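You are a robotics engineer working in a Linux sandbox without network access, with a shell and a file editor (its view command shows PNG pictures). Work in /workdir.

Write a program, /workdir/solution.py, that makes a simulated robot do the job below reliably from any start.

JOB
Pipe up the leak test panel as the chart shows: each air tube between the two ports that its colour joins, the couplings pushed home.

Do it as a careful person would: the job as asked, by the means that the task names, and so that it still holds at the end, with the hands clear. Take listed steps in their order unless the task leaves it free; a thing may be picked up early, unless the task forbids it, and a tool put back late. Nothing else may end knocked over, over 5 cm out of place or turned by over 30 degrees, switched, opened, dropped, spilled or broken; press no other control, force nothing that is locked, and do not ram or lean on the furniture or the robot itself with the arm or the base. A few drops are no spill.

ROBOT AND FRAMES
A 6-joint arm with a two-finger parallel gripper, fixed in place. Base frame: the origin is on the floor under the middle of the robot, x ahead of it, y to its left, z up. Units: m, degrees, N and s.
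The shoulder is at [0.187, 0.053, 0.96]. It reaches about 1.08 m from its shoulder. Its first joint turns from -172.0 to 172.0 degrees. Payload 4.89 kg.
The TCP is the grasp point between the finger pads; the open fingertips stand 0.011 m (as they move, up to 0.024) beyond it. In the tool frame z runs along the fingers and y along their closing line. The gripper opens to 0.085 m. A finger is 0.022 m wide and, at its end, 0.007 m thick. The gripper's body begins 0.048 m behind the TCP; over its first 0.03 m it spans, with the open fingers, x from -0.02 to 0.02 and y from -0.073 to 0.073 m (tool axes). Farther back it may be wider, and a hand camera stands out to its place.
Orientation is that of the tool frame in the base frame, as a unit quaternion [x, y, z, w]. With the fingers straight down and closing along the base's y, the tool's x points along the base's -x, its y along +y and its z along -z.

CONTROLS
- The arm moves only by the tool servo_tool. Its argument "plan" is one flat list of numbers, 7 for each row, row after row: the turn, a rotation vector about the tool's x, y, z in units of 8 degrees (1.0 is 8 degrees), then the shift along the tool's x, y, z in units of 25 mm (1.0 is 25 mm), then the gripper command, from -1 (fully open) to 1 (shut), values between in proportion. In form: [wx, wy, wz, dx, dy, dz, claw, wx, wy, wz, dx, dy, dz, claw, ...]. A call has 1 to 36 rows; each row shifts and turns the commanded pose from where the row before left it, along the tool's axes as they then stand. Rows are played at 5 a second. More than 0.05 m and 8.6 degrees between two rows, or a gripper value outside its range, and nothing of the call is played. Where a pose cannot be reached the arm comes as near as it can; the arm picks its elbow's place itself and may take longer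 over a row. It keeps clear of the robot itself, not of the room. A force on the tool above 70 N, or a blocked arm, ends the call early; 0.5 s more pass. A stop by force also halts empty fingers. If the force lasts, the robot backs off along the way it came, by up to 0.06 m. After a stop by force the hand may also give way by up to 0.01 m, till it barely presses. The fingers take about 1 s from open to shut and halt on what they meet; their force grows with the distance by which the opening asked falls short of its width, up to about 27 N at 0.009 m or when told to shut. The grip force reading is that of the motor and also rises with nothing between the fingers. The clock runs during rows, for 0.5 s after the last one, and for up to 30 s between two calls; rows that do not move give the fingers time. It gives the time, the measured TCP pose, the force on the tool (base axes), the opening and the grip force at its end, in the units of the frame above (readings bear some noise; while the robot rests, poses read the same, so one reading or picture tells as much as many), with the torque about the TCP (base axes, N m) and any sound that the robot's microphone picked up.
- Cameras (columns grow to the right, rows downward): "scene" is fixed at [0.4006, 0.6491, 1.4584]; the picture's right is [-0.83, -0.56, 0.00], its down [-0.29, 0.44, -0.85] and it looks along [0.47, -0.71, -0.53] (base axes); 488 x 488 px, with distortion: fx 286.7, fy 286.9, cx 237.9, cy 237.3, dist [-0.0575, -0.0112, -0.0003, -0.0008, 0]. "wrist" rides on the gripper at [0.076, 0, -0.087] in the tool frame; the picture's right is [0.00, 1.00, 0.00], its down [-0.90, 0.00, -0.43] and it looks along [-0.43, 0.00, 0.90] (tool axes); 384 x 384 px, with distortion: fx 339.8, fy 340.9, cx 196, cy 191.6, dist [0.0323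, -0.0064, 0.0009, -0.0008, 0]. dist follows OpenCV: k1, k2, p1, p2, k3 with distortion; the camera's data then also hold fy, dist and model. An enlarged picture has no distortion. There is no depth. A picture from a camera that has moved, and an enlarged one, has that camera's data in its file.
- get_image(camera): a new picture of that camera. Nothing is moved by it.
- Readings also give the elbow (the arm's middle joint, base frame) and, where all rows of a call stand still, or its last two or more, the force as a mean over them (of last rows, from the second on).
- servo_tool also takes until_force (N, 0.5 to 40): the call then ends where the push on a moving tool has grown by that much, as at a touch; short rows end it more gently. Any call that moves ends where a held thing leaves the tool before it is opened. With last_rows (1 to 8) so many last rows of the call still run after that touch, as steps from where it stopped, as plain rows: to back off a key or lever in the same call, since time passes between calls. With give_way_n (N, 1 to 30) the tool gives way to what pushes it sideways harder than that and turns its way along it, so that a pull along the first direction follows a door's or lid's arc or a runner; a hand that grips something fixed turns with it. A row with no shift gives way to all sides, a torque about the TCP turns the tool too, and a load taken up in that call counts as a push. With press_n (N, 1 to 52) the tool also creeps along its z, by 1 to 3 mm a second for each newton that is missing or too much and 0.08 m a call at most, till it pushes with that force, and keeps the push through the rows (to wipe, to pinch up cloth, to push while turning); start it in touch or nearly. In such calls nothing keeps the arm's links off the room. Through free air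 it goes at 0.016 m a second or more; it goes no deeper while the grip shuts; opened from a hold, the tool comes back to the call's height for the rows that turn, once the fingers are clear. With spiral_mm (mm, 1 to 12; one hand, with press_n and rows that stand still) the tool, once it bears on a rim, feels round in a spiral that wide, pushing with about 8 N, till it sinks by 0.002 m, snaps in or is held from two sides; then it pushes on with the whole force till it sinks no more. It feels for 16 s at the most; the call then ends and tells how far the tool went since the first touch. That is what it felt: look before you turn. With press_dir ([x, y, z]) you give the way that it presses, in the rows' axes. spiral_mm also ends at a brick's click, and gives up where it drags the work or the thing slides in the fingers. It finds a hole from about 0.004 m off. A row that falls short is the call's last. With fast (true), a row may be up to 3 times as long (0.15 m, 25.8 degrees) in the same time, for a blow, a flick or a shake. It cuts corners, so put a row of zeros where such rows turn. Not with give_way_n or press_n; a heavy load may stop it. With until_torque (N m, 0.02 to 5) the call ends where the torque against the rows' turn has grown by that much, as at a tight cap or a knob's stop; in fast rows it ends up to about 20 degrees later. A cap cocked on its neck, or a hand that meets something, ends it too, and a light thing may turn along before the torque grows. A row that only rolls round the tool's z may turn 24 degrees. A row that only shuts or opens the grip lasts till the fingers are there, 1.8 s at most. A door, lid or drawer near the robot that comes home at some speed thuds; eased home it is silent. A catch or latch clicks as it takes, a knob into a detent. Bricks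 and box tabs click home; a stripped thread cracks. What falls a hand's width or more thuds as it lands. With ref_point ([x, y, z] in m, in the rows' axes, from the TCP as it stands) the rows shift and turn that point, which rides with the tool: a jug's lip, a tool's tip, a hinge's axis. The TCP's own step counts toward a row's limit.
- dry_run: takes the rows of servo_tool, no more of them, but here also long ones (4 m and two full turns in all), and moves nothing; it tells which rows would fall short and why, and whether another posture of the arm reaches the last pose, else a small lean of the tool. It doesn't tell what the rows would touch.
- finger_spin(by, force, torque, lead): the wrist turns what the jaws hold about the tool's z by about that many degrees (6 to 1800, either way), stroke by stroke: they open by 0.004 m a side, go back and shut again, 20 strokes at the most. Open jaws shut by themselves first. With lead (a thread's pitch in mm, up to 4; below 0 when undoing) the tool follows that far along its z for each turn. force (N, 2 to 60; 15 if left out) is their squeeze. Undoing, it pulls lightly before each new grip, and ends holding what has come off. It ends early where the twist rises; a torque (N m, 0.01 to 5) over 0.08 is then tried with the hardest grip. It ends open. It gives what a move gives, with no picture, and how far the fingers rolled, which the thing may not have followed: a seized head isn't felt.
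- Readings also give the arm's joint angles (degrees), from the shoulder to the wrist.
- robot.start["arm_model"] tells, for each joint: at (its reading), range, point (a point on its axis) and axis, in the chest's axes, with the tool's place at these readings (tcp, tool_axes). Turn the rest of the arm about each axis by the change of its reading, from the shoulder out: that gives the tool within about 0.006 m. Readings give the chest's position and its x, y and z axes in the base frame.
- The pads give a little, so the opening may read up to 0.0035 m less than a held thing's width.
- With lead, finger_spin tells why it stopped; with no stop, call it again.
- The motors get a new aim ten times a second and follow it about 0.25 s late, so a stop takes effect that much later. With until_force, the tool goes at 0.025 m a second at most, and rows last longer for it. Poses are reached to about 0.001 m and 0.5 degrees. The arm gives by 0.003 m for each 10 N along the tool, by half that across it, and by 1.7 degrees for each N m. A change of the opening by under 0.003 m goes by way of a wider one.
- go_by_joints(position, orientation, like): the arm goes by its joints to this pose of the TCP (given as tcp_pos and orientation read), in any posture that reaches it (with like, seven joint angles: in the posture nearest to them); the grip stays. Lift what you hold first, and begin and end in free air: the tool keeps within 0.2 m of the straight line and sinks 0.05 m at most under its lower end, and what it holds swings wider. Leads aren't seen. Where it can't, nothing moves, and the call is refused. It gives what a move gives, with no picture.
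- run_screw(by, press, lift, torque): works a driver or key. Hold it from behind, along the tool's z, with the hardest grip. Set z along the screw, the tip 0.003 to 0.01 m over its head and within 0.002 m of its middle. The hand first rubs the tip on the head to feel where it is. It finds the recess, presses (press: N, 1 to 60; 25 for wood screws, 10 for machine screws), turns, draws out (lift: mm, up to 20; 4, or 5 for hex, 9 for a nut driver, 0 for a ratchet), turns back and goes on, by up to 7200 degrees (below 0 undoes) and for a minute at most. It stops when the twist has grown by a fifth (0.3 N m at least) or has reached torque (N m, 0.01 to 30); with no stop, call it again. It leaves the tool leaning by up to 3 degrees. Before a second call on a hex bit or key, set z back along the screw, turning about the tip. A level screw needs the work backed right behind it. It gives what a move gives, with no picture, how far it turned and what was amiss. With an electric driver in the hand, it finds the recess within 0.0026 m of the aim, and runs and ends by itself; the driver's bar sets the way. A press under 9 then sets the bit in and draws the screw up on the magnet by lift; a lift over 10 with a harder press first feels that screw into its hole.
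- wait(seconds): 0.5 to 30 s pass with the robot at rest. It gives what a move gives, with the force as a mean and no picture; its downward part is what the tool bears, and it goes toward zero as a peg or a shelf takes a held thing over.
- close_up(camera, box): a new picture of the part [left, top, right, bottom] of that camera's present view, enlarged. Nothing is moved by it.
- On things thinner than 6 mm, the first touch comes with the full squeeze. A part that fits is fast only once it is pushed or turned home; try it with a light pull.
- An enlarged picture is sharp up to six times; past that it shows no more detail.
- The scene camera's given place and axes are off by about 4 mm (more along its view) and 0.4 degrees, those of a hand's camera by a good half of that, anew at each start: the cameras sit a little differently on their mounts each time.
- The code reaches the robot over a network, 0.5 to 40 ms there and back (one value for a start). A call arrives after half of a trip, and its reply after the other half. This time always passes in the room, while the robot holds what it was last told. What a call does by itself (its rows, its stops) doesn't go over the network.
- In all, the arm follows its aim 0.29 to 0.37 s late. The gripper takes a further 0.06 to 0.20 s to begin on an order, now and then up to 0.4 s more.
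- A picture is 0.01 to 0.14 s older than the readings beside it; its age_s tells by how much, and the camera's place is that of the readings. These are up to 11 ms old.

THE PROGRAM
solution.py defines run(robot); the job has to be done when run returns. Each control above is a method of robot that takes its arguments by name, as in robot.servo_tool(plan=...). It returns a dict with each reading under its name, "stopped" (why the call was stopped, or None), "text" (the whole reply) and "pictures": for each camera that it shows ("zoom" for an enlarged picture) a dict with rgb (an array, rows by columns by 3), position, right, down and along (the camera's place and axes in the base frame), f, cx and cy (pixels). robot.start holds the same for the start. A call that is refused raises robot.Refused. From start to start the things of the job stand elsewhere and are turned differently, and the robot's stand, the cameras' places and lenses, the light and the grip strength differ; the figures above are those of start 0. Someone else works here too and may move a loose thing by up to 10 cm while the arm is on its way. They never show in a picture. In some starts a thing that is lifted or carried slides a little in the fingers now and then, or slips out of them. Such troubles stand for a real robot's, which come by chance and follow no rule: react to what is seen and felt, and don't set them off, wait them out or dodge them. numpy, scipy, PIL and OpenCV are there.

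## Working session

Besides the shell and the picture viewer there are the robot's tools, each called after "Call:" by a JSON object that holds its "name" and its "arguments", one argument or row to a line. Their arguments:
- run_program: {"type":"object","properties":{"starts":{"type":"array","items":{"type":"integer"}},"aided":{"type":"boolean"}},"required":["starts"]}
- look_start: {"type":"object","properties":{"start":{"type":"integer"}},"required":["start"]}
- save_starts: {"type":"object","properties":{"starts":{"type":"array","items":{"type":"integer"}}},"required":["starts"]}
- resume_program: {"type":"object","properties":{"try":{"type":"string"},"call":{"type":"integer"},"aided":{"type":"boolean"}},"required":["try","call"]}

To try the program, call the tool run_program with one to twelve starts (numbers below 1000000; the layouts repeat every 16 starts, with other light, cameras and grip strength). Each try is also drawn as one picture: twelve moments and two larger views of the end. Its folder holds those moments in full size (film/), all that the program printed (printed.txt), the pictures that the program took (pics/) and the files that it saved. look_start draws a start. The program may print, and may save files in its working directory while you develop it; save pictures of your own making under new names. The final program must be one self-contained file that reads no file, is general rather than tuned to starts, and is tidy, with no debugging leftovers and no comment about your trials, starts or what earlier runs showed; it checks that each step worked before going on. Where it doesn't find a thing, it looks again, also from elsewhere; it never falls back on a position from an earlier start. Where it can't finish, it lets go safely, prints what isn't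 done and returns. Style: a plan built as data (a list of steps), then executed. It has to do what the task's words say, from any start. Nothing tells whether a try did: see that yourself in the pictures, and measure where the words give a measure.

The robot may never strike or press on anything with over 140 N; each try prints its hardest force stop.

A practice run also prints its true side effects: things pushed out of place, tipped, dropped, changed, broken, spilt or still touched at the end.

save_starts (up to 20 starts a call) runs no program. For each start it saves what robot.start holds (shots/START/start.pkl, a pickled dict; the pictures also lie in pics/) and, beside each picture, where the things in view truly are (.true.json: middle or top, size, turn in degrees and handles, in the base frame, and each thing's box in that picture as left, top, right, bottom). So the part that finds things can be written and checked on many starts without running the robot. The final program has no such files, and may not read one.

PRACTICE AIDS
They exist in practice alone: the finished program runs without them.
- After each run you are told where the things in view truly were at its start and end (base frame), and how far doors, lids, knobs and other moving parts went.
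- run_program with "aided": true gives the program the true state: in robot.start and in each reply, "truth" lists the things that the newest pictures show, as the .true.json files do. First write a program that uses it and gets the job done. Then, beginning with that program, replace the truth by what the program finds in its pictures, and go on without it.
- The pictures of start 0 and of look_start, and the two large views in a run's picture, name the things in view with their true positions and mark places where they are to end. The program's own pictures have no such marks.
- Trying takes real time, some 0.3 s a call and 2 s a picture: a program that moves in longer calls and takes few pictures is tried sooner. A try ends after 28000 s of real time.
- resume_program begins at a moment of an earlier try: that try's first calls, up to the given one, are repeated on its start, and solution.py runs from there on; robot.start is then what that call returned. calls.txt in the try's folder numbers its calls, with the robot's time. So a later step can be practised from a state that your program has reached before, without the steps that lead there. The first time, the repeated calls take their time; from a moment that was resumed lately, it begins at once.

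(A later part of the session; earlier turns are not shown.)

Call:
{"name": "run_program", "arguments": {
  "starts": [32,36,37,38,39,46]
}}

```text
start 32: the program crashed; ended at 483 s after 359 calls; force stops 0; side effects: lp purple tube is still touched; picture: runs/016_start32/film.png
truly, at the start (base frame, m): blue air tube middle [0.606, 0.112, 0.743]; blue coupling middle [0.694, 0.173, 0.747], turned -68.0 degrees; blue coupling middle [0.711, 0.13, 0.747], turned -68.0 degrees; black air tube middle [0.627, -0.091, 0.744]; black coupling middle [0.73, -0.069, 0.747], turned -90.0 degrees; black coupling middle [0.733, -0.115, 0.747], turned -90.0 degrees; red air tube middle [0.542, 0.295, 0.743]; red coupling middle [0.648, 0.282, 0.747], turned -110.0 degrees; red coupling middle [0.632, 0.238, 0.747], turned -110.0 degrees; green air tube middle [0.524, -0.207, 0.745]; green coupling middle [0.625, -0.171, 0.747], turned -80.0 degrees; green coupling middle [0.63, -0.217, 0.747], turned -83.0 degrees; yellow air tube middle [0.603, -0.025, 0.745]; yellow coupling middle [0.678, 0.05, 0.747], turned -57.0 degrees; yellow coupling middle [0.703, 0.009, 0.747], turned -61.0 degrees; orange air tube middle [0.608, -0.382, 0.743]
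truly, at the end (base frame, m): blue air tube middle [0.606, 0.112, 0.743]; blue coupling middle [0.694, 0.173, 0.747], turned -68.0 degrees; blue coupling middle [0.711, 0.13, 0.747], turned -68.0 degrees; black air tube middle [0.617, -0.107, 0.744]; black coupling middle [0.731, -0.069, 0.747], turned -88.0 degrees; red air tube middle [0.542, 0.295, 0.743]; red coupling middle [0.648, 0.282, 0.747], turned -110.0 degrees; red coupling middle [0.632, 0.238, 0.747], turned -110.0 degrees; green air tube middle [0.517, -0.212, 0.743]; green coupling middle [0.622, -0.198, 0.747], turned -89.0 degrees; green coupling middle [0.619, -0.216, 0.747], turned -79.0 degrees; yellow air tube middle [0.603, -0.027, 0.745]; yellow coupling middle [0.678, 0.05, 0.747], turned -57.0 degrees; yellow coupling middle [0.702, 0.009, 0.747], turned -58.0 degrees; purple air tube middle [0.625, -0.316, 0.757]; purple coupling middle [0.593, -0.174, 0.748], turned 2.0 degrees
Traceback (most recent call last):
  File "solution.py", line 1617, in run
    job.execute(job.make_plan())
    ~~~~~~~~~~~^^^^^^^^^^^^^^^^^
  File "solution.py", line 1352, in execute
    if getattr(self, step.action)(step.tube):
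       ~~~~~~~~~~~~~~~~~~~~~~~~~~^^^^^^^^^^^
  File "solution.py", line 1385, in plug_end
    grasp = self.pick(tube, coupling, ends)
  File "solution.py", line 1424, in pick
    self.rearrange(tube, ends)
    ~~~~~~~~~~~~~~^^^^^^^^^^^^
  File "solution.py", line 1524, in rearrange
    self.shift_end(tube, ends)
    ~~~~~~~~~~~~~~^^^^^^^^^^^^
  File "solution.py", line 1596, in shift_end
    x, y = tip[:2] + self.free_spot(tube, course.last_end, least=0.04) - course.last_end[:2]
                     ~~~~~~~~~~~~~~^^^^^^^^^^^^^^^^^^^^^^^^^^^^^^^^^^^
TypeError: Job.free_spot() got an unexpected keyword argument 'least'

start 36: the program ran to its end; ended at 1790 s after 1210 calls; force stops 0; side effects: none; picture: runs/016_start36/film.png
truly, at the start (base frame, m): blue air tube middle [0.688, 0.226, 0.743]; blue coupling middle [0.794, 0.221, 0.747], turned -105.0 degrees; blue coupling middle [0.782, 0.177, 0.747], turned -105.0 degrees; black air tube middle [0.701, 0.027, 0.743]; red air tube middle [0.687, 0.328, 0.743]; red coupling middle [0.791, 0.348, 0.747], turned -91.0 degrees; red coupling middle [0.79, 0.302, 0.747], turned -91.0 degrees; green air tube middle [0.72, -0.112, 0.743]; yellow air tube middle [0.698, 0.114, 0.743]; yellow coupling middle [0.802, 0.134, 0.747], turned -90.0 degrees; yellow coupling middle [0.802, 0.088, 0.747], turned -91.0 degrees; orange air tube middle [0.682, -0.354, 0.743]; orange coupling middle [0.785, -0.328, 0.747], turned -89.0 degrees; purple air tube middle [0.727, -0.272, 0.743]; purple coupling middle [0.818, -0.218, 0.747], turned -72.0 degrees; purple coupling middle [0.832, -0.262, 0.747], turned -72.0 degrees
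truly, at the end (base frame, m): blue air tube middle [0.77, 0.212, 0.768]; blue coupling middle [0.865, 0.296, 0.785], turned -91.0 degrees; blue coupling middle [0.865, 0.132, 0.786], turned -90.0 degrees; black air tube middle [0.764, 0.225, 0.764]; black coupling middle [0.865, 0.256, 0.785], turned -91.0 degrees; black coupling middle [0.865, 0.194, 0.786], turned -91.0 degrees; red air tube middle [0.768, 0.018, 0.766]; red coupling middle [0.865, 0.092, 0.785], turned -90.0 degrees; red coupling middle [0.865, -0.05, 0.786], turned -90.0 degrees; green air tube middle [0.769, -0.017, 0.763]; green coupling middle [0.865, 0.052, 0.786], turned -90.0 degrees; green coupling middle [0.865, -0.09, 0.785], turned -90.0 degrees; yellow air tube middle [0.771, -0.068, 0.765]; yellow coupling middle [0.865, 0.012, 0.786], turned -90.0 degrees; yellow coupling middle [0.865, -0.152, 0.786], turned -90.0 degrees; orange air tube middle [0.77, -0.273, 0.768]
All couplings are home.

start 37: the program ran to its end; ended at 1992 s after 1300 calls; force stops 0; side effects: none; picture: runs/016_start37/film.png
truly, at the start (base frame, m): blue air tube middle [0.594, 0.172, 0.743]; blue coupling middle [0.698, 0.196, 0.747], turned -89.0 degrees; blue coupling middle [0.698, 0.15, 0.747], turned -89.0 degrees; black air tube middle [0.546, -0.067, 0.743]; black coupling middle [0.639, -0.014, 0.747], turned -73.0 degrees; black coupling middle [0.653, -0.058, 0.747], turned -73.0 degrees; red air tube middle [0.458, 0.155, 0.743]; red coupling middle [0.562, 0.176, 0.747], turned -91.0 degrees; red coupling middle [0.561, 0.13, 0.747], turned -91.0 degrees; green air tube middle [0.546, -0.184, 0.747]; green coupling middle [0.629, -0.13, 0.747], turned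 -57.0 degrees; green coupling middle [0.655, -0.168, 0.747], turned -57.0 degrees; yellow air tube middle [0.61, 0.063, 0.743]; yellow coupling middle [0.705, 0.111, 0.747], turned -76.0 degrees; yellow coupling middle [0.716, 0.066, 0.747], turned -76.0 degrees; orange air tube middle [0.574, -0.289, 0.743]
truly, at the end (base frame, m): blue air tube middle [0.67, 0.215, 0.768]; blue coupling middle [0.765, 0.296, 0.786], turned -90.0 degrees; blue coupling middle [0.765, 0.132, 0.786], turned -89.0 degrees; black air tube middle [0.664, 0.226, 0.764]; black coupling middle [0.765, 0.256, 0.786], turned -90.0 degrees; black coupling middle [0.765, 0.194, 0.786], turned -90.0 degrees; red air tube middle [0.668, 0.019, 0.769]; red coupling middle [0.765, -0.05, 0.786], turned 90.0 degrees; red coupling middle [0.765, 0.092, 0.785], turned 90.0 degrees; green air tube middle [0.672, -0.003, 0.766]; green coupling middle [0.765, 0.052, 0.786], turned -90.0 degrees; green coupling middle [0.765, -0.09, 0.786], turned -90.0 degrees; yellow air tube middle [0.671, -0.068, 0.766]; yellow coupling middle [0.765, 0.012, 0.786], turned -90.0 degrees; yellow coupling middle [0.765, -0.152, 0.786], turned -90.0 degrees; orange air tube middle [0.67, -0.276, 0.768]
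All couplings are home.

start 38: the program ran to its end; ended at 1709 s after 1135 calls; force stops 0; side effects: none; picture: runs/016_start38/film.png
truly, at the start (base frame, m): blue air tube middle [0.628, 0.092, 0.743]; blue coupling middle [0.732, 0.118, 0.747], turned -88.0 degrees; blue coupling middle [0.733, 0.072, 0.747], turned -88.0 degrees; black air tube middle [0.613, -0.157, 0.743]; black coupling middle [0.716, -0.127, 0.747], turned -86.0 degrees; black coupling middle [0.719, -0.173, 0.747], turned -87.0 degrees; red air tube middle [0.507, 0.19, 0.743]; red coupling middle [0.614, 0.193, 0.747], turned -101.0 degrees; red coupling middle [0.605, 0.148, 0.747], turned -101.0 degrees; green air tube middle [0.556, -0.226, 0.743]; green coupling middle [0.655, -0.187, 0.747], turned -82.0 degrees; green coupling middle [0.662, -0.231, 0.747], turned -81.0 degrees; yellow air tube middle [0.573, -0.065, 0.743]; yellow coupling middle [0.667, -0.014, 0.747], turned -74.0 degrees; yellow coupling middle [0.679, -0.058, 0.747], turned -74.0 degrees; orange air tube middle [0.617, -0.466, 0.743]
truly, at the end (base frame, m): blue air tube middle [0.67, 0.118, 0.767]; blue coupling middle [0.765, 0.196, 0.785], turned -90.0 degrees; blue coupling middle [0.765, 0.032, 0.786], turned -90.0 degrees; black air tube middle [0.664, 0.127, 0.764]; black coupling middle [0.765, 0.156, 0.785], turned -90.0 degrees; black coupling middle [0.765, 0.094, 0.786], turned -91.0 degrees; red air tube middle [0.668, -0.081, 0.766]; red coupling middle [0.765, -0.008, 0.785], turned -90.0 degrees; red coupling middle [0.765, -0.15, 0.786], turned -90.0 degrees; green air tube middle [0.669, -0.118, 0.764]; green coupling middle [0.765, -0.048, 0.786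], turned -90.0 degrees; green coupling middle [0.765, -0.19, 0.786], turned -90.0 degrees; yellow air tube middle [0.671, -0.169, 0.765]; yellow coupling middle [0.765, -0.088, 0.786], turned -90.0 degrees; yellow coupling middle [0.765, -0.252, 0.786], turned -90.0 degrees; orange air tube middle [0.67, -0.373, 0.768]
All couplings are home.

start 39: the program ran to its end; ended at 1824 s after 1203 calls; force stops 0; side effects: none; picture: runs/016_start39/film.png
truly, at the start (base frame, m): blue air tube middle [0.674, 0.246, 0.744]; blue coupling middle [0.779, 0.266, 0.747], turned -95.0 degrees; blue coupling middle [0.775, 0.219, 0.747], turned -95.0 degrees; black air tube middle [0.668, 0.043, 0.743]; black coupling middle [0.773, 0.064, 0.747], turned -91.0 degrees; black coupling middle [0.772, 0.018, 0.747], turned -91.0 degrees; red air tube middle [0.535, 0.294, 0.743]; red coupling middle [0.634, 0.33, 0.747], turned -83.0 degrees; red coupling middle [0.64, 0.285, 0.747], turned -83.0 degrees; green air tube middle [0.626, -0.124, 0.743]; green coupling middle [0.711, -0.058, 0.747], turned -65.0 degrees; green coupling middle [0.729, -0.101, 0.747], turned -65.0 degrees; yellow air tube middle [0.634, 0.18, 0.743]; yellow coupling middle [0.736, 0.15, 0.747], turned -119.0 degrees; yellow coupling middle [0.714, 0.11, 0.747], turned -119.0 degrees; orange air tube middle [0.618, -0.291, 0.743]
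truly, at the end (base frame, m): blue air tube middle [0.719, 0.264, 0.767]; blue coupling middle [0.816, 0.346, 0.786], turned -90.0 degrees; blue coupling middle [0.815, 0.182, 0.786], turned -90.0 degrees; black air tube middle [0.714, 0.274, 0.764]; black coupling middle [0.815, 0.306, 0.786], turned -90.0 degrees; black coupling middle [0.815, 0.244, 0.786], turned -90.0 degrees; red air tube middle [0.719, 0.07, 0.768]; red coupling middle [0.815, 0.0, 0.786], turned 90.0 degrees; red coupling middle [0.815, 0.142, 0.785], turned 90.0 degrees; green air tube middle [0.719, 0.032, 0.764]; green coupling middle [0.815, 0.102, 0.786], turned -90.0 degrees; green coupling middle [0.815, -0.04, 0.786], turned -90.0 degrees; yellow air tube middle [0.721, -0.019, 0.766]; yellow coupling middle [0.815, 0.062, 0.786], turned -90.0 degrees; yellow coupling middle [0.815, -0.102, 0.786], turned -90.0 degrees; orange air tube middle [0.72, -0.224, 0.768]
All couplings are home.

start 46: the program crashed; ended at 423 s after 284 calls; force stops 0; side effects: lp black tube is still touched; picture: runs/016_start46/film.png
truly, at the start (base frame, m): blue air tube middle [0.754, 0.092, 0.743]; blue coupling middle [0.86, 0.086, 0.747], turned -105.0 degrees; blue coupling middle [0.848, 0.042, 0.747], turned -105.0 degrees; black air tube middle [0.711, -0.122, 0.743]; black coupling middle [0.812, -0.114, 0.747], turned -98.0 degrees; black coupling middle [0.817, -0.146, 0.747], turned -94.0 degrees; red air tube middle [0.769, 0.19, 0.743]; red coupling middle [0.87, 0.223, 0.747], turned -84.0 degrees; red coupling middle [0.875, 0.177, 0.747], turned -84.0 degrees; green air tube middle [0.731, -0.228, 0.743]; yellow air tube middle [0.775, -0.111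, 0.746]; yellow coupling middle [0.869, -0.062, 0.747], turned -77.0 degrees; yellow coupling middle [0.881, -0.107, 0.747], turned -74.0 degrees; orange air tube middle [0.639, -0.397, 0.744]; orange coupling middle [0.745, -0.431, 0.747], turned -119.0 degrees; orange coupling middle [0.712, -0.47, 0.747], turned -117.0 degrees
truly, at the end (base frame, m): blue air tube middle [0.754, 0.092, 0.743]; black air tube middle [0.786, 0.058, 0.759]; black coupling middle [0.79, -0.103, 0.747], turned 45.0 degrees; red air tube middle [0.769, 0.19, 0.743]; green air tube middle [0.731, -0.228, 0.743]; yellow air tube middle [0.772, -0.111, 0.743]; orange air tube middle [0.639, -0.397, 0.744]; orange coupling middle [0.745, -0.431, 0.747], turned -119.0 degrees; orange coupling middle [0.712, -0.47, 0.747], turned -117.0 degrees; purple air tube middle [0.652, -0.355, 0.745]; purple coupling middle [0.733, -0.29, 0.747], turned -65.0 degrees; purple coupling middle [0.758, -0.33, 0.747], turned -65.0 degrees
Traceback (most recent call last):
  File "solution.py", line 1617, in run
    job.execute(job.make_plan())
    ~~~~~~~~~~~^^^^^^^^^^^^^^^^^
  File "solution.py", line 1352, in execute
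    if getattr(self, step.action)(step.tube):
       ~~~~~~~~~~~~~~~~~~~~~~~~~~^^^^^^^^^^^
  File "solution.py", line 1385, in plug_end
    grasp = self.pick(tube, coupling, ends)
  File "solution.py", line 1424, in pick
    self.rearrange(tube, ends)
    ~~~~~~~~~~~~~~^^^^^^^^^^^^
  File "solution.py", line 1524, in rearrange
    self.shift_end(tube, ends)
    ~~~~~~~~~~~~~~^^^^^^^^^^^^
  File "solution.py", line 1596, in shift_end
    x, y = tip[:2] + self.free_spot(tube, course.last_end, least=0.04) - course.last_end[:2]
                     ~~~~~~~~~~~~~~^^^^^^^^^^^^^^^^^^^^^^^^^^^^^^^^^^^
TypeError: Job.free_spot() got an unexpected keyword argument 'least'
```

```bash
cd /workdir; wc -l src/*; cat src/70_job.py
```

```text
   74 src/00_head.py
  105 src/10_view.py
  124 src/20_arm.py
  149 src/30_panel.py
   48 src/40_chart.py
  255 src/50_coupling.py
  187 src/60_grasp.py
   90 src/65_plan.py
  124 src/66_watch.py
  161 src/68_hand.py
  308 src/70_job.py
 1625 total
# ---------------------------------------------------------------- the job

ROUNDS = 4
TRIES = 8
HOME_TOLERANCE = 0.0013
FAIR_GRASP_COST = 7
REACH_MARGIN = 0.025


class Job:
    def __init__(self, arm, tubes):
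        self.arm, self.tubes = arm, tubes
        self.watch, self.hand = Watch(arm), Hand(arm)
        self.failed_grasps = []
        self.bad_places = []
        self.misses = 0

    @property
    def fixture(self):
        return Fixture(max(max(tube.ports) for tube in self.tubes) + 0.055,
                       [port for tube in self.tubes for port in tube.seated])

    def make_plan(self):
        self.watch.overview()
        return build_plan(self.tubes, self.watch.cloud, self.watch.colours)

    def execute(self, plan):
        """Take the steps in their order, trying each again till it has worked."""
        log("plan", [step.tube.name for step in plan if step.action == "lay_out"])  # DEV
        for step in plan:
            self.watch.ghosts, self.failed_grasps, self.bad_places, self.misses = [], [], [], 0
            for _ in range(TRIES):
                checkpoint(self, plan, step)  # DEV
                try:
                    if getattr(self, step.action)(step.tube):
                        break
                except (self.arm.robot.Refused, ValueError) as error:
                    print(f"The {step.tube.name} tube's step {step.action} was broken off: {error}")
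                    import traceback; traceback.print_exc()  # DEV
                    self.free_hand()

    def free_hand(self):
        if self.arm.gap == 0:
            self.hand.lay_down()
        self.watch.get_ready()

    # ------------------------------------------------------------ the actions

    def lay_out(self, tube):
        """Unless the tube lies free in front of its ports, lay it there on top of all others."""
        ends = self.watch.find_ends(tube)
        touches = np.sum(clearance(self.watch.points_of(tube)[:, :2], self.watch.points_beside(tube)) < 0.008) > 2
        handy = [end for end in ends if abs(end.middle[1] - tube.centre) < 0.11 and abs(end.yaw) < 60]
        return (len(handy) == 2 and not touches) or self.relay(tube, ends)

    def plug_end(self, tube):
        """One try at plugging in one more end of the tube; it ends with empty fingers."""
        ends = self.watch.find_ends(tube)
        for port in tube.open_ports:
            near = any(np.linalg.norm(end.middle - tube.seat(port).middle) < SPIGOT_LENGTH for end in ends)
            if (near or len(ends) < len(tube.open_ports)) and self.watch.in_port(tube.seat(port)):
                return self.secure(tube, port)
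        if not ends or self.misses >= 2:
            self.rearrange(tube, ends)
            return False
        port, coupling = self.choose(tube, ends)
        log("port", round(port, 3))  # DEV
        grasp = self.pick(tube, coupling, ends)
        if grasp is None:
            return False
        self.watch.outdate(coupling.middle[1], port)
        if grasp.plugs:
            return self.plug_in(tube, port)
        self.park(tube)
        return False

    def inspect(self, tube):
        """See that each plugged end of the tube is still home."""
        return all([self.secure(tube, port) for port in tube.seated])

    # ------------------------------------------------------------ couplings

    def choose(self, tube, ends):
        """The port and the coupling that are best taken next."""
        def cost(option):
            port, end = option
            return 5 * abs(port - end.middle[1]) + sum(
                first_end_cost(tube, port, end, partner, self.watch.points_beside(tube))
                for partner in ends if partner is not end)

        return min(product(tube.open_ports, ends), key=cost)

    def best_grasp(self, grasps, cloud):
        ranked = rank_grasps(grasps, cloud, self.fixture, self.failed_grasps)
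        return next((grasp for grasp in islice(ranked, 40) if self.hand.can_take(grasp)), None)

    def pick(self, tube, glimpse, ends):
        """Take a coupling up and return the grasp; None if that didn't work or the tube had to be moved."""
        hand = self.hand
        coupling, views = self.watch.confirm(tube, glimpse)
        if coupling is None:
            return None
        cloud = strangers(coupling, *tube_cloud(views, coupling.middle, radius=0.08))
        grasp = self.best_grasp(coupling_grasps(coupling), cloud)
        log("seen", coupling.middle * 1000, round(coupling.yaw), round(coupling.tilt), true_error(self.arm, coupling), grasp and describe(grasp, coupling))  # DEV
        if grasp is None or grasp.cost > FAIR_GRASP_COST * (1 + len(self.bad_places) / len(ends)):
            self.rearrange(tube, ends)
            return None
        if hand.hover(grasp) and self.watch.coupling_stayed(coupling):
            if not (hand.close_on(grasp) and hand.holds_coupling):
                hand.back_out(grasp)
            elif hand.lift(coupling, grasp, draw_back(coupling, grasp, cloud)):
                return grasp
            else:
                log("lift stopped", self.arm.force)  # DEV
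                hand.lay_down()
        self.failed_grasps.append(grasp)
        self.misses += 1
        return None

    def plug_in(self, tube, port):
        """Take the held coupling to the port and push it home, or else lay it down."""
        hand = self.hand
        if not hand.carry(-0.115, port, hand_axes(0, hand.level_pitch)):
            log("carry stopped", self.arm.force)  # DEV
            self.misses += 1
            hand.lay_down()
            return False
        if not hand.check_hold():
            self.park(tube)
            return False
        entered = hand.enter(port)
        snapped = entered and hand.push_home(port)
        fast = entered and hand.holds_fast()
        if not fast and hand.holds_coupling and hand.withdraw():
            self.park(tube)
            return False
        hand.let_go()
        if not (snapped and fast):
            return self.secure(tube, port)
        tube.seated.append(port)
        return True

    def free_spot(self, tube, here):
        """A clear place for a coupling of the tube, not far from here."""
        ends = [end.at(s) for end in self.watch.loose(tube) for s in (-0.015, 0, 0.02)]
        spots = np.array(list(product(np.arange(-0.24, -0.085, 0.01), tube.centre + np.arange(-0.16, 0.161, 0.01))))
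        obstacles = np.vstack([self.watch.points_beside(tube), *ends, *self.bad_places])
        merit = np.minimum(clearance(spots, obstacles), 0.055) - 0.08 * np.linalg.norm(spots - here[:2], axis=1)
        for port in tube.seated:
            merit -= np.maximum(np.linalg.norm(spots - (0, port), axis=1) - 0.23, 0)
        return spots[np.argmax(merit)]

    def park(self, tube):
        """Lay the held coupling down in a clear place, turned toward the panel."""
        hand = self.hand
        yaw = 110 * np.sign(self.arm.yaw) if hand.held.axis[0] > 0 else 0
        spot = self.free_spot(tube, self.arm.tip)
        log("park", spot * 1000, yaw)  # DEV
        hand.carry(*spot, hand_axes(yaw, np.clip(hand.level_pitch, 0, 35)))
        hand.lay_down()

    def grip_in_port(self, coupling):
        hand = self.hand
        self.watch.outdate(coupling.middle[1])
        views = self.watch.close_views(coupling.middle)
        cloud = strangers(coupling, *tube_cloud(views, coupling.middle, top=0.09))
        grasp = self.best_grasp([g for g in coupling_grasps(coupling) if g.plugs and not g.slides], cloud)
        log("press", grasp and describe(grasp, coupling))  # DEV
        if grasp is None or not hand.hover(grasp):
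            return False
        if hand.close_on(grasp) and hand.holds_coupling:
            hand.note_hold(coupling)
            return True
        self.failed_grasps.append(grasp)
        hand.back_out(grasp)
        return False

    def secure(self, tube, port):
        """Look whether a port's coupling is home. Press one that stands out; take it out if that doesn't help."""
        hand, seat = self.hand, tube.seat(port)
        tube.seated = [other for other in tube.seated if other != port]
        for tolerance, last in ((HOME_TOLERANCE, False), (1.3 * HOME_TOLERANCE, False), (1.5 * HOME_TOLERANCE, True)):
            coupling = self.watch.in_port(seat)
            if coupling is None:
                break
            if seat.middle[0] - coupling.middle[0] < tolerance:
                tube.seated.append(port)
                return True
            if not self.grip_in_port(coupling):
                continue
            if last and hand.withdraw():
                self.park(tube)
            else:
                hand.push_home(port)
                hand.let_go()
        self.watch.outdate(port)
        return False

    # ------------------------------------------------------------ tubes

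    def rearrange(self, tube, ends):
        """Move a tube whose couplings can't be seen or gripped where they lie."""
        self.bad_places += [end.middle for end in ends]
        self.misses = 0
        if tube.seated:
            self.shift_end(tube, ends)
        else:
            self.relay(tube, ends)

    def take_tube(self, tube, ends, grip_at):
        """Grip the tube this far along from the first of its ends; return its course, or None."""
        hand = self.hand
        points = self.watch.points_of(tube)
        if len(points) < 20:
            return None
        self.watch.outdate(*points[:, 1])
        course = Course(points, ends, grip_at)
        for _ in range(3):
            place = course.grip_place
            cloud, colours = tube_cloud(self.watch.close_views(place, box=(46, 42, 346, 342)), place, radius=0.1)
            own = cloud[colours == tube.colour]
            points = np.vstack([points[np.linalg.norm((points - place)[:, :2], axis=1) > 0.06], own])
            course = Course(points, ends, grip_at)
            if np.linalg.norm(course.grip_place - place) < 0.055:
                break
        grasp = self.best_grasp(tube_grasps(own, course), cloud[colours != tube.colour])
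        log("take", place * 1000, grasp and (grasp.tip * 1000, round(grasp.cost, 1), course.lengths_to(grasp.tip) * 1000))  # DEV
        if grasp is None:
            return None
        gripped = own[np.linalg.norm((own - grasp.tip)[:, :2], axis=1) < 0.025]
        if hand.hover(grasp) and self.watch.tube_stayed(tube.colour, gripped):
            if hand.close_on(grasp) and self.arm.reply["finger_gap"] < TUBE_GAP:
                return course
            hand.back_out(grasp)
        self.failed_grasps.append(grasp)
        return None

    def lay_tube(self, tube, hang):
        """Lay a hanging tube down with its couplings in the clear, facing the ports; return their place, or None."""
        obstacles = np.vstack([self.watch.points_beside(tube), *self.bad_places])
        for middle, yaw in laying_places(tube, hang, obstacles, self.fixture.half_width + 0.08):
            ahead = turn(Z, yaw) @ X
            across = min(yaw - 90, yaw + 90, key=lambda angle: abs(angle - self.arm.yaw) + 360 * (abs(angle) > 115))
            touchdown = middle + 0.045 * ahead + (hang + 0.015) * Z
            tips = touchdown + 0.055 * Z, touchdown, middle - (hang - NOSE) * ahead + 0.014 * Z
            way = [(tip, hand_axes(across, 0)) for tip in tips]
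            if self.arm.can_reach([(tip + REACH_MARGIN * X, axes) for tip, axes in way]):
                log("lay", np.array([*middle[:2] * 1000, yaw]), round(hang * 1000))  # DEV
                return middle if self.hand.gently(way, step=0.01) else None
        return None

    def relay(self, tube, ends):
        """Lift a loose tube by its bend till it hangs free of the others, and lay it before its ports."""
        course = self.take_tube(tube, [end.middle for end in ends], TUBE_LENGTH / 2)
        if course is None:
            return False
        tip, axes = self.arm.aim
        off_middle = min(abs(course.lengths_to(tip).min() - TUBE_LENGTH / 2), 0.12)
        hang = TUBE_LENGTH / 2 + off_middle + 0.008
        top = np.array([-0.2, (tip[1] + np.mean([end[1] for end in course.ends])) / 2, hang + 0.08])
        place = self.lay_tube(tube, hang) if self.hand.gently([(top, axes)], step=0.01) else None
        log("laid", place is not None, self.arm.tip * 1000, self.arm.reply["finger_gap"])  # DEV
        self.watch.outdate(tip[1], tube.centre, self.arm.tip[1])
        self.hand.lay_down()
        log("there", [end.middle * 1000 for end in self.watch.find_ends(tube)])  # DEV
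        if place is None:
            return False
        return any(np.linalg.norm(end.middle - place) < 0.09 for end in self.watch.find_ends(tube))

    def shift_end(self, tube, ends):
        """Lift a half plugged tube near its free end, and set that end down in a clear place."""
        anchor = tube.seat(tube.seated[0]).middle
        course = self.take_tube(tube, [anchor] + [end.middle for end in ends], TUBE_LENGTH - 0.08)
        if course is None:
            return
        tip, axes = self.arm.aim
        slack = max(min(course.lengths_to(tip)[0], TUBE_SPAN) - 0.04, np.linalg.norm(tip - anchor))
        x, y = tip[:2] + self.free_spot(tube, course.last_end, least=0.04) - course.last_end[:2]
        reaches = [np.array([min(x, -0.09), y, z]) - anchor for z in (0.14, 0.03)]
        way = [(anchor + unit(reach) * min(np.linalg.norm(reach), slack), axes) for reach in reaches]
        self.hand.gently(way)
        log("shift", round(slack * 1000), self.arm.tip * 1000, bool(self.arm.reply["stopped"]))  # DEV
        self.hand.lay_down()


def run(robot):
    robot = Spy(robot)  # DEV
    arm = Arm(robot)
    if RESUME: return resume(arm)  # DEV
    try:
        chart = read_chart(arm, survey_panel(arm))
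    except (Trouble, robot.Refused) as trouble:
        print(f"No tube is plugged in: {trouble}.")
        return
    tubes = [Tube(colour, ports) for colour, ports in chart.items()]
    job = Job(arm, tubes)
    try:
        for _ in range(ROUNDS):
            job.execute(job.make_plan())
            if not any(tube.open_ports for tube in tubes):
                break
    except robot.Refused as refusal:
        print(f"The work was broken off: {refusal}")
    job.free_hand()
    arm.move((-0.25, 0, 0.25), hand_axes(0, 10))
    missing = [f"{len(tube.open_ports)} of the {tube.name} tube" for tube in tubes if tube.open_ports]
    print(f"Couplings that are not home: {', '.join(missing)}." if missing else "All couplings are home.")
```

```bash
cd /workdir; cat build.sh; cat dev/ed.py; ls dev runs | head -120
```

```text
#!/bin/bash
# ./build.sh dev -> with logging;  ./build.sh resume RUN CALL [extra.py];  ./build.sh -> final
cd /workdir
if [ "$1" = dev ]; then cat src/*.py dev/log.py > solution.py
elif [ "$1" = resume ]; then cat src/*.py dev/log.py $4 > solution.py; echo "RESUME=$(grep "^$3 " runs/$2/states.txt | cut -d' ' -f2-)" >> solution.py
else cat src/*.py | grep -v '# DEV$' > solution.py; fi
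python3 -c "import ast;ast.parse(open('/workdir/solution.py').read())"
import glob
def sub(f,a,b):
    f=glob.glob('/workdir/src/%s*'%f)[0] if '/' not in f else f
    s=open(f).read(); assert s.count(a)==1,(f,a,s.count(a)); open(f,'w').write(s.replace(a,b))
def cut(f,a,b,new):
    f=glob.glob('/workdir/src/%s*'%f)[0]; s=open(f).read(); i=s.index(a); j=s.index(b,i) if b else len(s); open(f,'w').write(s[:i]+new+s[j:])
dev:
ba0.py
base.py
ed.py
ends.py
log.py
m.py
off.py
s.py
s.sh
seats.py
t1.py
t1b.py
t2.py
t3.py
t4.py
t5.py
t6.py
t_course.py
t_edge.py
t_hold.py
t_seat.py
t_seat2.py
top.py
verify.py
x_relay.py

runs:
002_start10
003_start0
004_start0
005_start0
006_start0
007_start10
007_start14
008_start0
008_start1
008_start11
008_start12
008_start13
008_start15
008_start2
008_start3
008_start5
008_start9
009_start1
010_start0
010_start1
010_start14
010_start5
011_start0
011_start14
011_start4
011_start5
011_start6
011_start7
012_start0
013_start0
013_start14
013_start5
013_start7
014_start1
014_start2
014_start3
015_start24
015_start25
015_start26
015_start27
015_start28
015_start29
015_start31
016_start32
016_start36
016_start37
016_start38
016_start39
016_start46
```

```bash
cd /workdir; cat src/00_head.py src/10_view.py src/20_arm.py src/30_panel.py src/40_chart.py
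```

```text
"""Pipe up the leak test panel: read the chart, then plug each air tube into its two ports.

Once the panel is found, all places are in the panel frame: the origin lies on the table under the
middle of the row of ports, x points into the panel, y to the left and z up.
"""
import heapq
from collections import Counter
from dataclasses import dataclass, field
from functools import cache, cached_property
from itertools import combinations, islice, permutations, product

import cv2
import numpy as np
from scipy.ndimage import map_coordinates
from scipy.optimize import least_squares
from scipy.sparse.csgraph import dijkstra, minimum_spanning_tree
from scipy.spatial import cKDTree
from scipy.spatial.transform import Rotation

COLOURS = ("red", "orange", "yellow", "green", "blue", "purple", "black")
HUES = (1, 24, 47, 128, 218, 274)
BLUE, BLACK = COLOURS.index("blue"), COLOURS.index("black")
PLAIN, HIDDEN = -1, -2

# The parts (m).
RING_DIAMETER = 0.016
PORT_HEIGHT = 0.046
PLATE_LIP = 0.012
BODY_RADIUS = 0.007
BODY_LENGTH = 0.032
TAPER_LENGTH = 0.006
TAIL_RADIUS = 0.004
SPIGOT_LENGTH = 0.013
NOSE = BODY_LENGTH / 2 + SPIGOT_LENGTH
TUBE_LENGTH = 0.374
TUBE_SPAN = 0.28
TABLE_DEPTH = 0.31

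# The hand (m).
MAX_GAP = 0.085
FINGER_REACH = 0.0235
FINGER_WIDTH = 0.022
FINGER_THICKNESS = 0.007
CAMERA_PLACE = np.array([0.076, 0.0, -0.087 - FINGER_REACH])
CAMERA_LEAN = 25.5

X, Y, Z = np.eye(3)


class Trouble(Exception):
    """Something that keeps the job from going on."""


def unit(v):
    return v / np.linalg.norm(v, axis=-1, keepdims=True)


def turn(axis, degrees):
    return Rotation.from_rotvec(np.radians(degrees) * axis).as_matrix()


def hand_axes(yaw, pitch):
    """Tool axes with the fingers pointing down, swung forward by pitch, facing along yaw."""
    return turn(Z, yaw) @ turn(Y, 180 - pitch)


def heading(v):
    return np.degrees(np.arctan2(v[1], v[0]))


def wrap(degrees):
    return (degrees + 180) % 360 - 180


# ---------------------------------------------------------------- pictures

class View:
    """A white-balanced picture with its camera and the hand's pose (tip, axes, gap) at that time."""

    def __init__(self, picture, place, axes, hand, gains=None):
        rgb = np.asarray(picture["rgb"], np.float32)
        self.gains = self.white_balance(rgb) if gains is None else gains
        self.rgb = rgb * self.gains
        self.place, self.axes, self.hand = place, axes, hand
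        self.f = np.array([picture["f"], picture.get("fy", picture["f"])], float)
        self.centre = np.array([picture["cx"], picture["cy"]], float) - 0.5
        self.dist = np.array(picture.get("dist", np.zeros(5)), float)

    @staticmethod
    def white_balance(rgb):
        pixels = rgb[::3, ::3].reshape(-1, 3)
        top, low = pixels.max(1), pixels.min(1)
        grey = pixels[(top > 70) & (top < 245) & (top - low < 0.25 * top)]
        if len(grey) < 100:
            return np.ones(3, np.float32)
        return 1 / np.median(grey / grey.mean(1, keepdims=True), axis=0)

    def project(self, points):
        q = (np.asarray(points) - self.place) @ self.axes
        xy = q[..., :2] / np.maximum(q[..., 2:], 1e-3)
        if self.dist.any():
            k1, k2, p1, p2 = self.dist[:4]
            xy = np.clip(xy, -1.2, 1.2)
            r2 = (xy ** 2).sum(-1, keepdims=True)
            xy = xy * (1 + k1 * r2 + k2 * r2 ** 2 + 2 * (xy @ [p2, p1])[..., None]) + r2 * [p2, p1]
        return xy * self.f + self.centre

    def normalise(self, pixels):
        matrix = np.array([[self.f[0], 0, self.centre[0]], [0, self.f[1], self.centre[1]], [0, 0, 1]])
        return cv2.undistortPoints(np.reshape(pixels, (-1, 1, 2)).astype(float), matrix, self.dist)[:, 0]

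    def rays(self, pixels):
        xy = self.normalise(pixels)
        return np.column_stack([xy, np.ones(len(xy))]) @ self.axes.T

    def cover(self, points):
        """Mask of the pixels that the hull of these points covers."""
        mask = np.zeros(self.rgb.shape[:2], np.uint8)
        pixels = np.clip(self.project(points), -20000, 20000).astype(np.int32)
        return cv2.fillConvexPoly(mask, cv2.convexHull(pixels), 1).astype(bool)

    @cached_property
    def colours(self):
        """Colour labels, with the highlights on black filled in and the shadows of the others left out."""
        rgb = cv2.GaussianBlur(self.rgb, (0, 0), 0.6)
        labels = colour_labels(rgb, dark=0)
        shade = rgb.max(2) / np.percentile(rgb.max(2), 80)
        scale = self.f[0] * max(-self.axes[2, 2], 0.3) / self.place[2]
        beside = cv2.dilate(cv2.morphologyEx((labels >= 0).astype(np.uint8), cv2.MORPH_OPEN, disc(0.008 * scale)),
                            disc(0.016 * scale))
        filled = cv2.morphologyEx(shade, cv2.MORPH_OPEN, disc(0.009 * scale))
        labels[(labels == PLAIN) & (shade < 0.62) & (filled < np.where(beside, 0.26, 0.40))] = BLACK
        return labels

    @cached_property
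    def labels(self):
        """The colours, with the hand and the look-alike parts of the panel marked as hidden."""
        labels = self.colours.copy()
        rows, columns = np.nonzero(labels != PLAIN)
        if len(rows):
            rays = self.rays(np.column_stack([columns, rows]))
            reach = self.place[0] - rays[:, 0] * self.place[2] / np.minimum(rays[:, 2], -1e-3)
            panel = (reach > -PLATE_LIP - 0.003) & np.isin(labels[rows, columns], (BLUE, BLACK))
            labels[rows[panel], columns[panel]] = HIDDEN
        tip, axes, gap = self.hand
        shorter = 0.0125 * (gap / MAX_GAP) ** 2.5
        for side in (-1, 1):
            for x, y, z in ((0.0125, (-0.0015, 0.009), (0.0015, -0.04)), (0.0125, (0, 0.018), (-0.003, -0.04)),
                            (0.02, (-0.003, 0.04), (-0.036, -0.06))):
                corners = [(a, side * (gap / 2 + b), c - shorter) for a in (-x, x) for b in y for c in z]
                labels[self.cover(tip + corners @ axes.T)] = HIDDEN
        return labels

    def label_at(self, points):
        pixels = np.round(self.project(points)).astype(int)
        inside = np.clip(pixels, 0, np.array(self.labels.shape[::-1]) - 1)
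        return np.where((pixels == inside).all(-1), self.labels[inside[..., 1], inside[..., 0]], HIDDEN)

    def likeness(self, colour):
        """A picture that is bright where this one shows the colour."""
        if colour == BLACK:
            return -20 * np.sqrt(self.rgb.max(2))
        angles = np.radians(HUES[colour] - np.array([0, 120, 240]))
        return self.rgb @ np.cos(angles).astype(np.float32)


def disc(diameter):
    return cv2.getStructuringElement(cv2.MORPH_ELLIPSE, (int(min(diameter, 50)) | 1,) * 2)


def colour_labels(rgb, dark):
    """For each pixel the index of its tube colour, or PLAIN."""
    hue, saturation, value = np.moveaxis(cv2.cvtColor(rgb, cv2.COLOR_RGB2HSV), -1, 0)
    light = np.percentile(value, 80)
    labels = np.where(value < dark * light, BLACK, PLAIN)
    vivid = (saturation > 0.33) & (saturation * value > 0.12 * light)
    return np.where(vivid, np.argmin(np.abs(wrap(hue[..., None] - HUES)), -1), labels).astype(np.int8)


# ---------------------------------------------------------------- the arm

class Arm:
    """Moves the point between the fingertips, and takes pictures, in the working frame."""

    def __init__(self, robot):
        self.robot = robot
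        self.origin, self.frame = np.zeros(3), np.eye(3)
        self.mount = np.zeros(6)
        self.gains = None
        self.gap = MAX_GAP
        self.at_rest = True
        self.read(robot.start)
        self.aim = (self.tip, self.axes)

    def read(self, reply):
        self.reply = reply
        self.axes = self.frame.T @ Rotation.from_quat(reply["orientation"]).as_matrix()
        self.tip = (np.array(reply["tcp_pos"]) - self.origin) @ self.frame + FINGER_REACH * self.axes[:, 2]
        self.force = np.array(reply["force"]) @ self.frame  # DEV
        return reply

    @property
    def yaw(self):
        return heading(-self.aim[1][:, 0])

    @property
    def lost_hold(self):
        return "left the tool" in str(self.reply["stopped"])

    def heard(self, sound):
        return sound in str(self.reply.get("heard"))

    def set_frame(self, origin, axes):
        """Go on in a new frame, given in the present one."""
        self.aim = ((self.aim[0] - origin) @ axes, axes.T @ self.aim[1])
        self.origin, self.frame = self.origin + self.frame @ origin, self.frame @ axes
        self.read(self.reply)

    def rows(self, poses, step, swing=7.5):
        """Servo rows from the present aim through the poses, each with the aim that it leaves."""
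        claw = float(np.clip(1 - 2 * self.gap / MAX_GAP, -1, 1))
        tip, axes = self.aim
        rows = []
        for goal, goal_axes in poses:
            shift = goal - tip
            spin = Rotation.from_matrix(axes.T @ goal_axes).as_rotvec()
            count = int(np.ceil(max(1, np.linalg.norm(shift) / step, np.degrees(np.linalg.norm(spin)) / swing)))
            for _ in range(count):
                new_axes = axes @ Rotation.from_rotvec(spin / count).as_matrix()
                tcp_shift = shift / count - FINGER_REACH * (new_axes[:, 2] - axes[:, 2])
                row = [*(np.degrees(spin) / count / 8), *(tcp_shift @ axes / 0.025), claw]
                tip, axes = tip + shift / count, new_axes
                rows.append(([float(v) for v in row], (tip, axes)))
        return rows

    def follow(self, poses, step=0.035, gap=None, **options):
        """Go through the poses; tell whether the way was run to its end."""
        if gap is not None:
            self.gap = gap
        self.at_rest = False
        rows = self.rows(poses, step)
        for first in range(0, len(rows), 36):
            part = rows[first:first + 36]
            self.read(self.robot.servo_tool(plan=[v for row, _ in part for v in row], **options))
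            self.aim = part[-1][1]
            if self.reply["stopped"] or "out of reach" in self.reply["text"]:
                self.aim = (self.tip, self.axes)
                return False
        return True

    def move(self, tip, axes=None, **options):
        return self.follow([(np.asarray(tip, float), self.aim[1] if axes is None else axes)], **options)

    def place(self, tip, axes=None, **options):
        """Move in free air, then take out what the servo left over."""
        if not self.move(tip, axes, **options):
            return False
        axes = self.aim[1]
        for _ in range(3):
            if np.linalg.norm(self.tip - tip) < 0.0007:
                break
            self.aim = (tip + 0.6 * (self.tip - tip), self.axes)
            if not self.move(tip, axes):
                return False
        return True

    def grip(self, gap):
        self.follow([self.aim], gap=gap)
        return self.reply["finger_gap"]

    def can_reach(self, poses):
        rows = self.rows(poses, step=0.15, swing=30)
        try:
            return "every row is in reach" in self.robot.dry_run(plan=[v for row, _ in rows for v in row])["text"]
        except self.robot.Refused:
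            return False

    def face(self, target, distance, yaw, pitch):
        """Bring the target into the middle of the hand camera's view."""
        axes = hand_axes(yaw, pitch)
        sight = hand_axes(yaw, pitch + CAMERA_LEAN)[:, 2]
        return self.move(target - distance * sight - axes @ CAMERA_PLACE, axes)

    def settle(self):
        if not self.at_rest:
            self.read(self.robot.wait(seconds=0.8))
            self.at_rest = True
            if np.linalg.norm(self.tip - self.aim[0]) > 0.009 or np.abs(self.axes - self.aim[1]).max() > 0.025:
                log("  !resync", (self.tip - self.aim[0]) * 1000, np.abs(self.axes - self.aim[1]).max())  # DEV
                self.aim = (self.tip, self.axes)

    def look(self, box=None):
        self.settle()
        if box is None:
            picture = self.robot.get_image(camera="wrist")["pictures"]["wrist"]
        else:
            picture = self.robot.close_up(camera="wrist", box=[int(v) for v in box])["pictures"]["zoom"]
        axes = self.frame.T @ np.column_stack([picture["right"], picture["down"], picture["along"]])
        place = (np.array(picture["position"]) - self.origin) @ self.frame + axes @ self.mount[:3]
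        axes = axes @ Rotation.from_rotvec(self.mount[3:]).as_matrix()
        return View(picture, place, axes, (self.tip, self.axes, self.reply["finger_gap"]), self.gains)


# ---------------------------------------------------------------- the panel

@dataclass
class Ring:
    """A port's brass ring in one view: its middle and its diameter as tangents of the view angle."""
    view: View
    xy: np.ndarray
    size: float

    @property
    def ray(self):
        return self.view.axes @ [*self.xy, 1]

    @property
    def rough_place(self):
        return self.view.place + self.ray * RING_DIAMETER / self.size


def find_rings(view):
    """Whole brass rings with a dark hole in the middle."""
    scale = 3
    rgb = cv2.resize(cv2.GaussianBlur(view.rgb, (0, 0), 0.6), None, fx=scale, fy=scale,
                     interpolation=cv2.INTER_CUBIC)
    brass = (rgb[..., 0] + rgb[..., 1]) / 2 - rgb[..., 2]
    found = []
    for level in (15, 22, 30, 40, 52, 66):
        contours, tree = cv2.findContours((brass > level).astype(np.uint8), cv2.RETR_CCOMP, cv2.CHAIN_APPROX_NONE)
        for hole, (_, _, _, parent) in zip(contours, tree[0] if contours else []):
            if parent < 0 or len(hole) < 16:
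                continue
            outline = contours[parent]
            (u, v), widths, _ = cv2.fitEllipse(outline)
            area, width = cv2.contourArea(outline), max(widths)
            if not (abs(area / (np.pi / 4 * widths[0] * widths[1] + 1e-9) - 1) < 0.012
                    and area > 0.955 * cv2.contourArea(cv2.convexHull(outline))
                    and min(widths) > 0.4 * width and 0.12 < cv2.contourArea(hole) / area < 0.6
                    and np.hypot(*(hole[:, 0].mean(0) - (u, v))) < 0.06 * width):
                continue
            band = np.round((u, v) + 0.78 * (outline[:, 0] - (u, v))).astype(int)
            r, g, b = np.median(rgb[band[:, 1], band[:, 0]], axis=0)
            if 0.4 * (r - b) < g - b < 0.9 * (r - b) and rgb[int(v), int(u), 0] < 0.7 * r:
                found.append((abs(level / ((r + g) / 2 - b) - 0.5), np.array([u, v]), width, outline))
    rings, taken = [], []
    for _, middle, width, outline in sorted(found, key=lambda item: item[0]):
        if all(np.hypot(*(middle - other)) > width for other in taken):
            taken.append(middle)
            points = view.normalise((outline[:, 0] + 0.5) / scale - 0.5)
            xy, widths, _ = cv2.fitEllipse((1000 * points).astype(np.float32))
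            height = np.ptp(points[:, 1]) * 1000
            rings.append(Ring(view, np.array(xy) / 1000, widths[0] * widths[1] / height / 1000))
    return rings


class PortRow:
    """The level row of ports, fitted together with the hand camera's mounting error."""

    def __init__(self, rings):
        height = np.median([ring.rough_place[2] for ring in rings])
        places = np.array([r.view.place + r.ray * (height - r.view.place[2]) / r.ray[2] for r in rings])
        self.point = places.mean(0)
        inward = np.cross(np.linalg.svd(places - self.point)[2][0], Z)
        self.yaw = heading(inward * np.sign(inward @ rings[0].ray))
        self.stations = np.zeros(0)
        self.mount = np.zeros(6)
        self.sightings = []

    def at(self, station):
        return self.point + station * turn(Z, self.yaw)[:, 1]

    def add(self, rings, tolerance):
        """Match the rings that lie on the row with known ports, or take them as new ones."""
        along = turn(Z, self.yaw)[:, 1]
        for ring in rings:
            (depth, station), *_ = np.linalg.lstsq(np.column_stack([ring.ray, -along]),
                                                   self.point - ring.view.place, rcond=None)
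            miss = np.linalg.norm(ring.view.place + depth * ring.ray - self.at(station))
            if miss > tolerance or abs(depth * ring.size / RING_DIAMETER - 1) > 0.25:
                continue
            if not np.any(np.abs(self.stations - station) < RING_DIAMETER):
                self.stations = np.append(self.stations, station)
            self.sightings.append((int(np.argmin(np.abs(self.stations - station))), ring))
        if self.sightings:
            self.fit()

    def fit(self):
        index = np.array([i for i, _ in self.sightings])
        rings = [ring for _, ring in self.sightings]
        places, axes = np.array([r.view.place for r in rings]), np.array([r.view.axes for r in rings])
        xy, sizes = np.array([r.xy for r in rings]), np.array([r.size for r in rings])
        point, inward = self.point, turn(Z, self.yaw)[:, 0]

        def errors(v):
            self.mount, self.point, self.yaw, self.stations = v[:6], point + v[6] * inward + v[7] * Z, v[8], v[9:]
            q = np.einsum("ni,nij->nj", self.at(self.stations[index, None]) - places, axes) - v[:3]
            q = q @ Rotation.from_rotvec(v[3:6]).as_matrix()
            return np.concatenate([(q[:, :2] / q[:, 2:] - xy).ravel() / 0.0007, v[:3] / 0.0025, v[3:6] / 0.005,
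                                   (q[:, 2] * sizes / RING_DIAMETER - 1) / 0.1])

        start = np.concatenate([self.mount, [0, 0, self.yaw], self.stations])
        best = least_squares(errors, start, loss="soft_l1", x_scale="jac")
        self.error = np.median(np.abs(errors(best.x)[:xy.size]))


def spot_panel(arm):
    """Look round for a few ports in a row, and return a rough fit of it."""
    for pitch, radius in ((28, 0.45), (40, 0.52), (15, 0.45)):
        for yaw in (0, 30, -30, -60, 60, 90, 0, -90):
            arm.move(turn(Z, yaw) @ [radius, 0, 1.06], hand_axes(yaw, pitch))
            rings = find_rings(arm.look((86, 86, 298, 298)))
            if len(rings) < 3:
                continue
            rough = PortRow(rings)
            arm.face(rough.point, 0.36, rough.yaw, 28)
            rings = find_rings(arm.look((52, 52, 332, 332)))
            if len(rings) >= 3:
                row = PortRow(rings)
                row.add(rings, 0.01)
                if len(row.stations) >= 3:
                    return row
    raise Trouble("the panel was not found")


def survey_panel(arm):
    """Measure all ports, switch the arm to the panel frame and return their y, left to right."""
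    row = spot_panel(arm)
    for side in (1, -1):
        for _ in range(8):
            end = side * np.max(side * row.stations)
            arm.face(row.at(end), 0.30, row.yaw, 28)
            row.add(find_rings(arm.look()), 0.012)
            if np.max(side * row.stations) < side * end + RING_DIAMETER:
                break
    slants = ((30, 30), (-35, 12), (0, 38), (35, 12), (-35, 32), (35, 32), (0, 8), (-30, 28))
    for distance in (0.25, 0.29):
        ends = row.stations.min() + 0.03, row.stations.max() - 0.03
        for station, (yaw, pitch) in zip(np.linspace(*ends, len(slants)), slants):
            arm.face(row.at(station), distance, row.yaw - yaw, pitch)
            row.add(find_rings(arm.look((52, 52, 332, 332))), 0.008)
        seen = np.bincount([i for i, _ in row.sightings]) >= 2
        if seen.sum() == 2 * len(COLOURS):
            stations = np.sort(row.stations[seen])[::-1]
            middle = (stations[0] + stations[-1]) / 2
            arm.mount = row.mount
            arm.set_frame(row.at(middle) - PORT_HEIGHT * Z, turn(Z, row.yaw))
            log("row", round(row.error, 2), len(row.sightings), arm.origin, round(row.yaw, 2), row.mount * 1000)  # DEV
            return stations - middle
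    raise Trouble(f"{seen.sum()} ports were found, not {2 * len(COLOURS)}")


# ---------------------------------------------------------------- the chart

def chart_colours(views, ports):
    """The colour of each port, from the rows of the picture that cut all lines just below the ports.

    The views are enlargements taken from one pose. None if too few rows agree.
    """
    focal = views[0].f[0]
    spans = np.array([[-view.centre / view.f, (view.rgb.shape[1::-1] - view.centre) / view.f] for view in views])
    (left, top), (right, bottom) = spans[:, 0].min(0), spans[:, 1].max(0)
    x, y = np.meshgrid(np.arange(left, right, 1 / focal), np.arange(top, bottom, 1 / focal))
    votes = Counter()
    for slope in (0, -0.04, 0.04, -0.08, 0.08):
        rgb = np.zeros((*x.shape, 3), np.float32)
        for view in views:
            pixels = (np.dstack([x, y + slope * x]) * view.f + view.centre).astype(np.float32)
            inside = ((pixels >= 1) & (pixels <= np.array(view.rgb.shape[1::-1]) - 2)).all(-1)
            rgb[inside] = cv2.remap(view.rgb, pixels, None, cv2.INTER_LINEAR)[inside]
        rgb = cv2.blur(rgb, (1, 3))
        labels = colour_labels(rgb, dark=0.6)
        white = rgb.min(2)
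        paper = cv2.morphologyEx(white, cv2.MORPH_CLOSE, np.ones((1, int(0.025 * focal) | 1)))
        ink = (white < 0.6 * paper) & (paper > 0.6 * np.percentile(white, 95))
        for row in range(len(ink)):
            runs = np.flatnonzero(np.diff(np.concatenate([[0], ink[row], [0]]))).reshape(-1, 2)
            lines = np.array([a + np.argmin(white[row, a:b]) for a, b in runs if b - a > 1], int)[::-1]
            for first in range(len(lines) - len(ports) + 1):
                columns = lines[first:first + len(ports)]
                reading = tuple(int(label) for label in labels[row, columns])
                if sorted(reading) == sorted(2 * list(range(len(COLOURS)))) \
                        and np.corrcoef(columns, ports)[0, 1] > 0.995:
                    votes[reading] += 1
        if votes and max(votes.values()) >= max(6, 0.7 * sum(votes.values())):
            return votes.most_common(1)[0][0]
    return None


def read_chart(arm, ports):
    """For each colour the y of its two ports, the left one first."""
    for tip, pitch in (((-0.30, 0, 0.33), 58), ((-0.38, 0, 0.36), 58), ((-0.38, 0.1, 0.33), 66),
                       ((-0.38, -0.1, 0.33), 66)):
        arm.move(tip, hand_axes(0, pitch))
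        reading = chart_colours([arm.look((0, 80, 200, 280)), arm.look((184, 80, 384, 280))], ports)
        if reading:
            return {colour: [y for y, c in zip(ports, reading) if c == colour] for colour in range(len(COLOURS))}
    raise Trouble("the chart could not be read")
```

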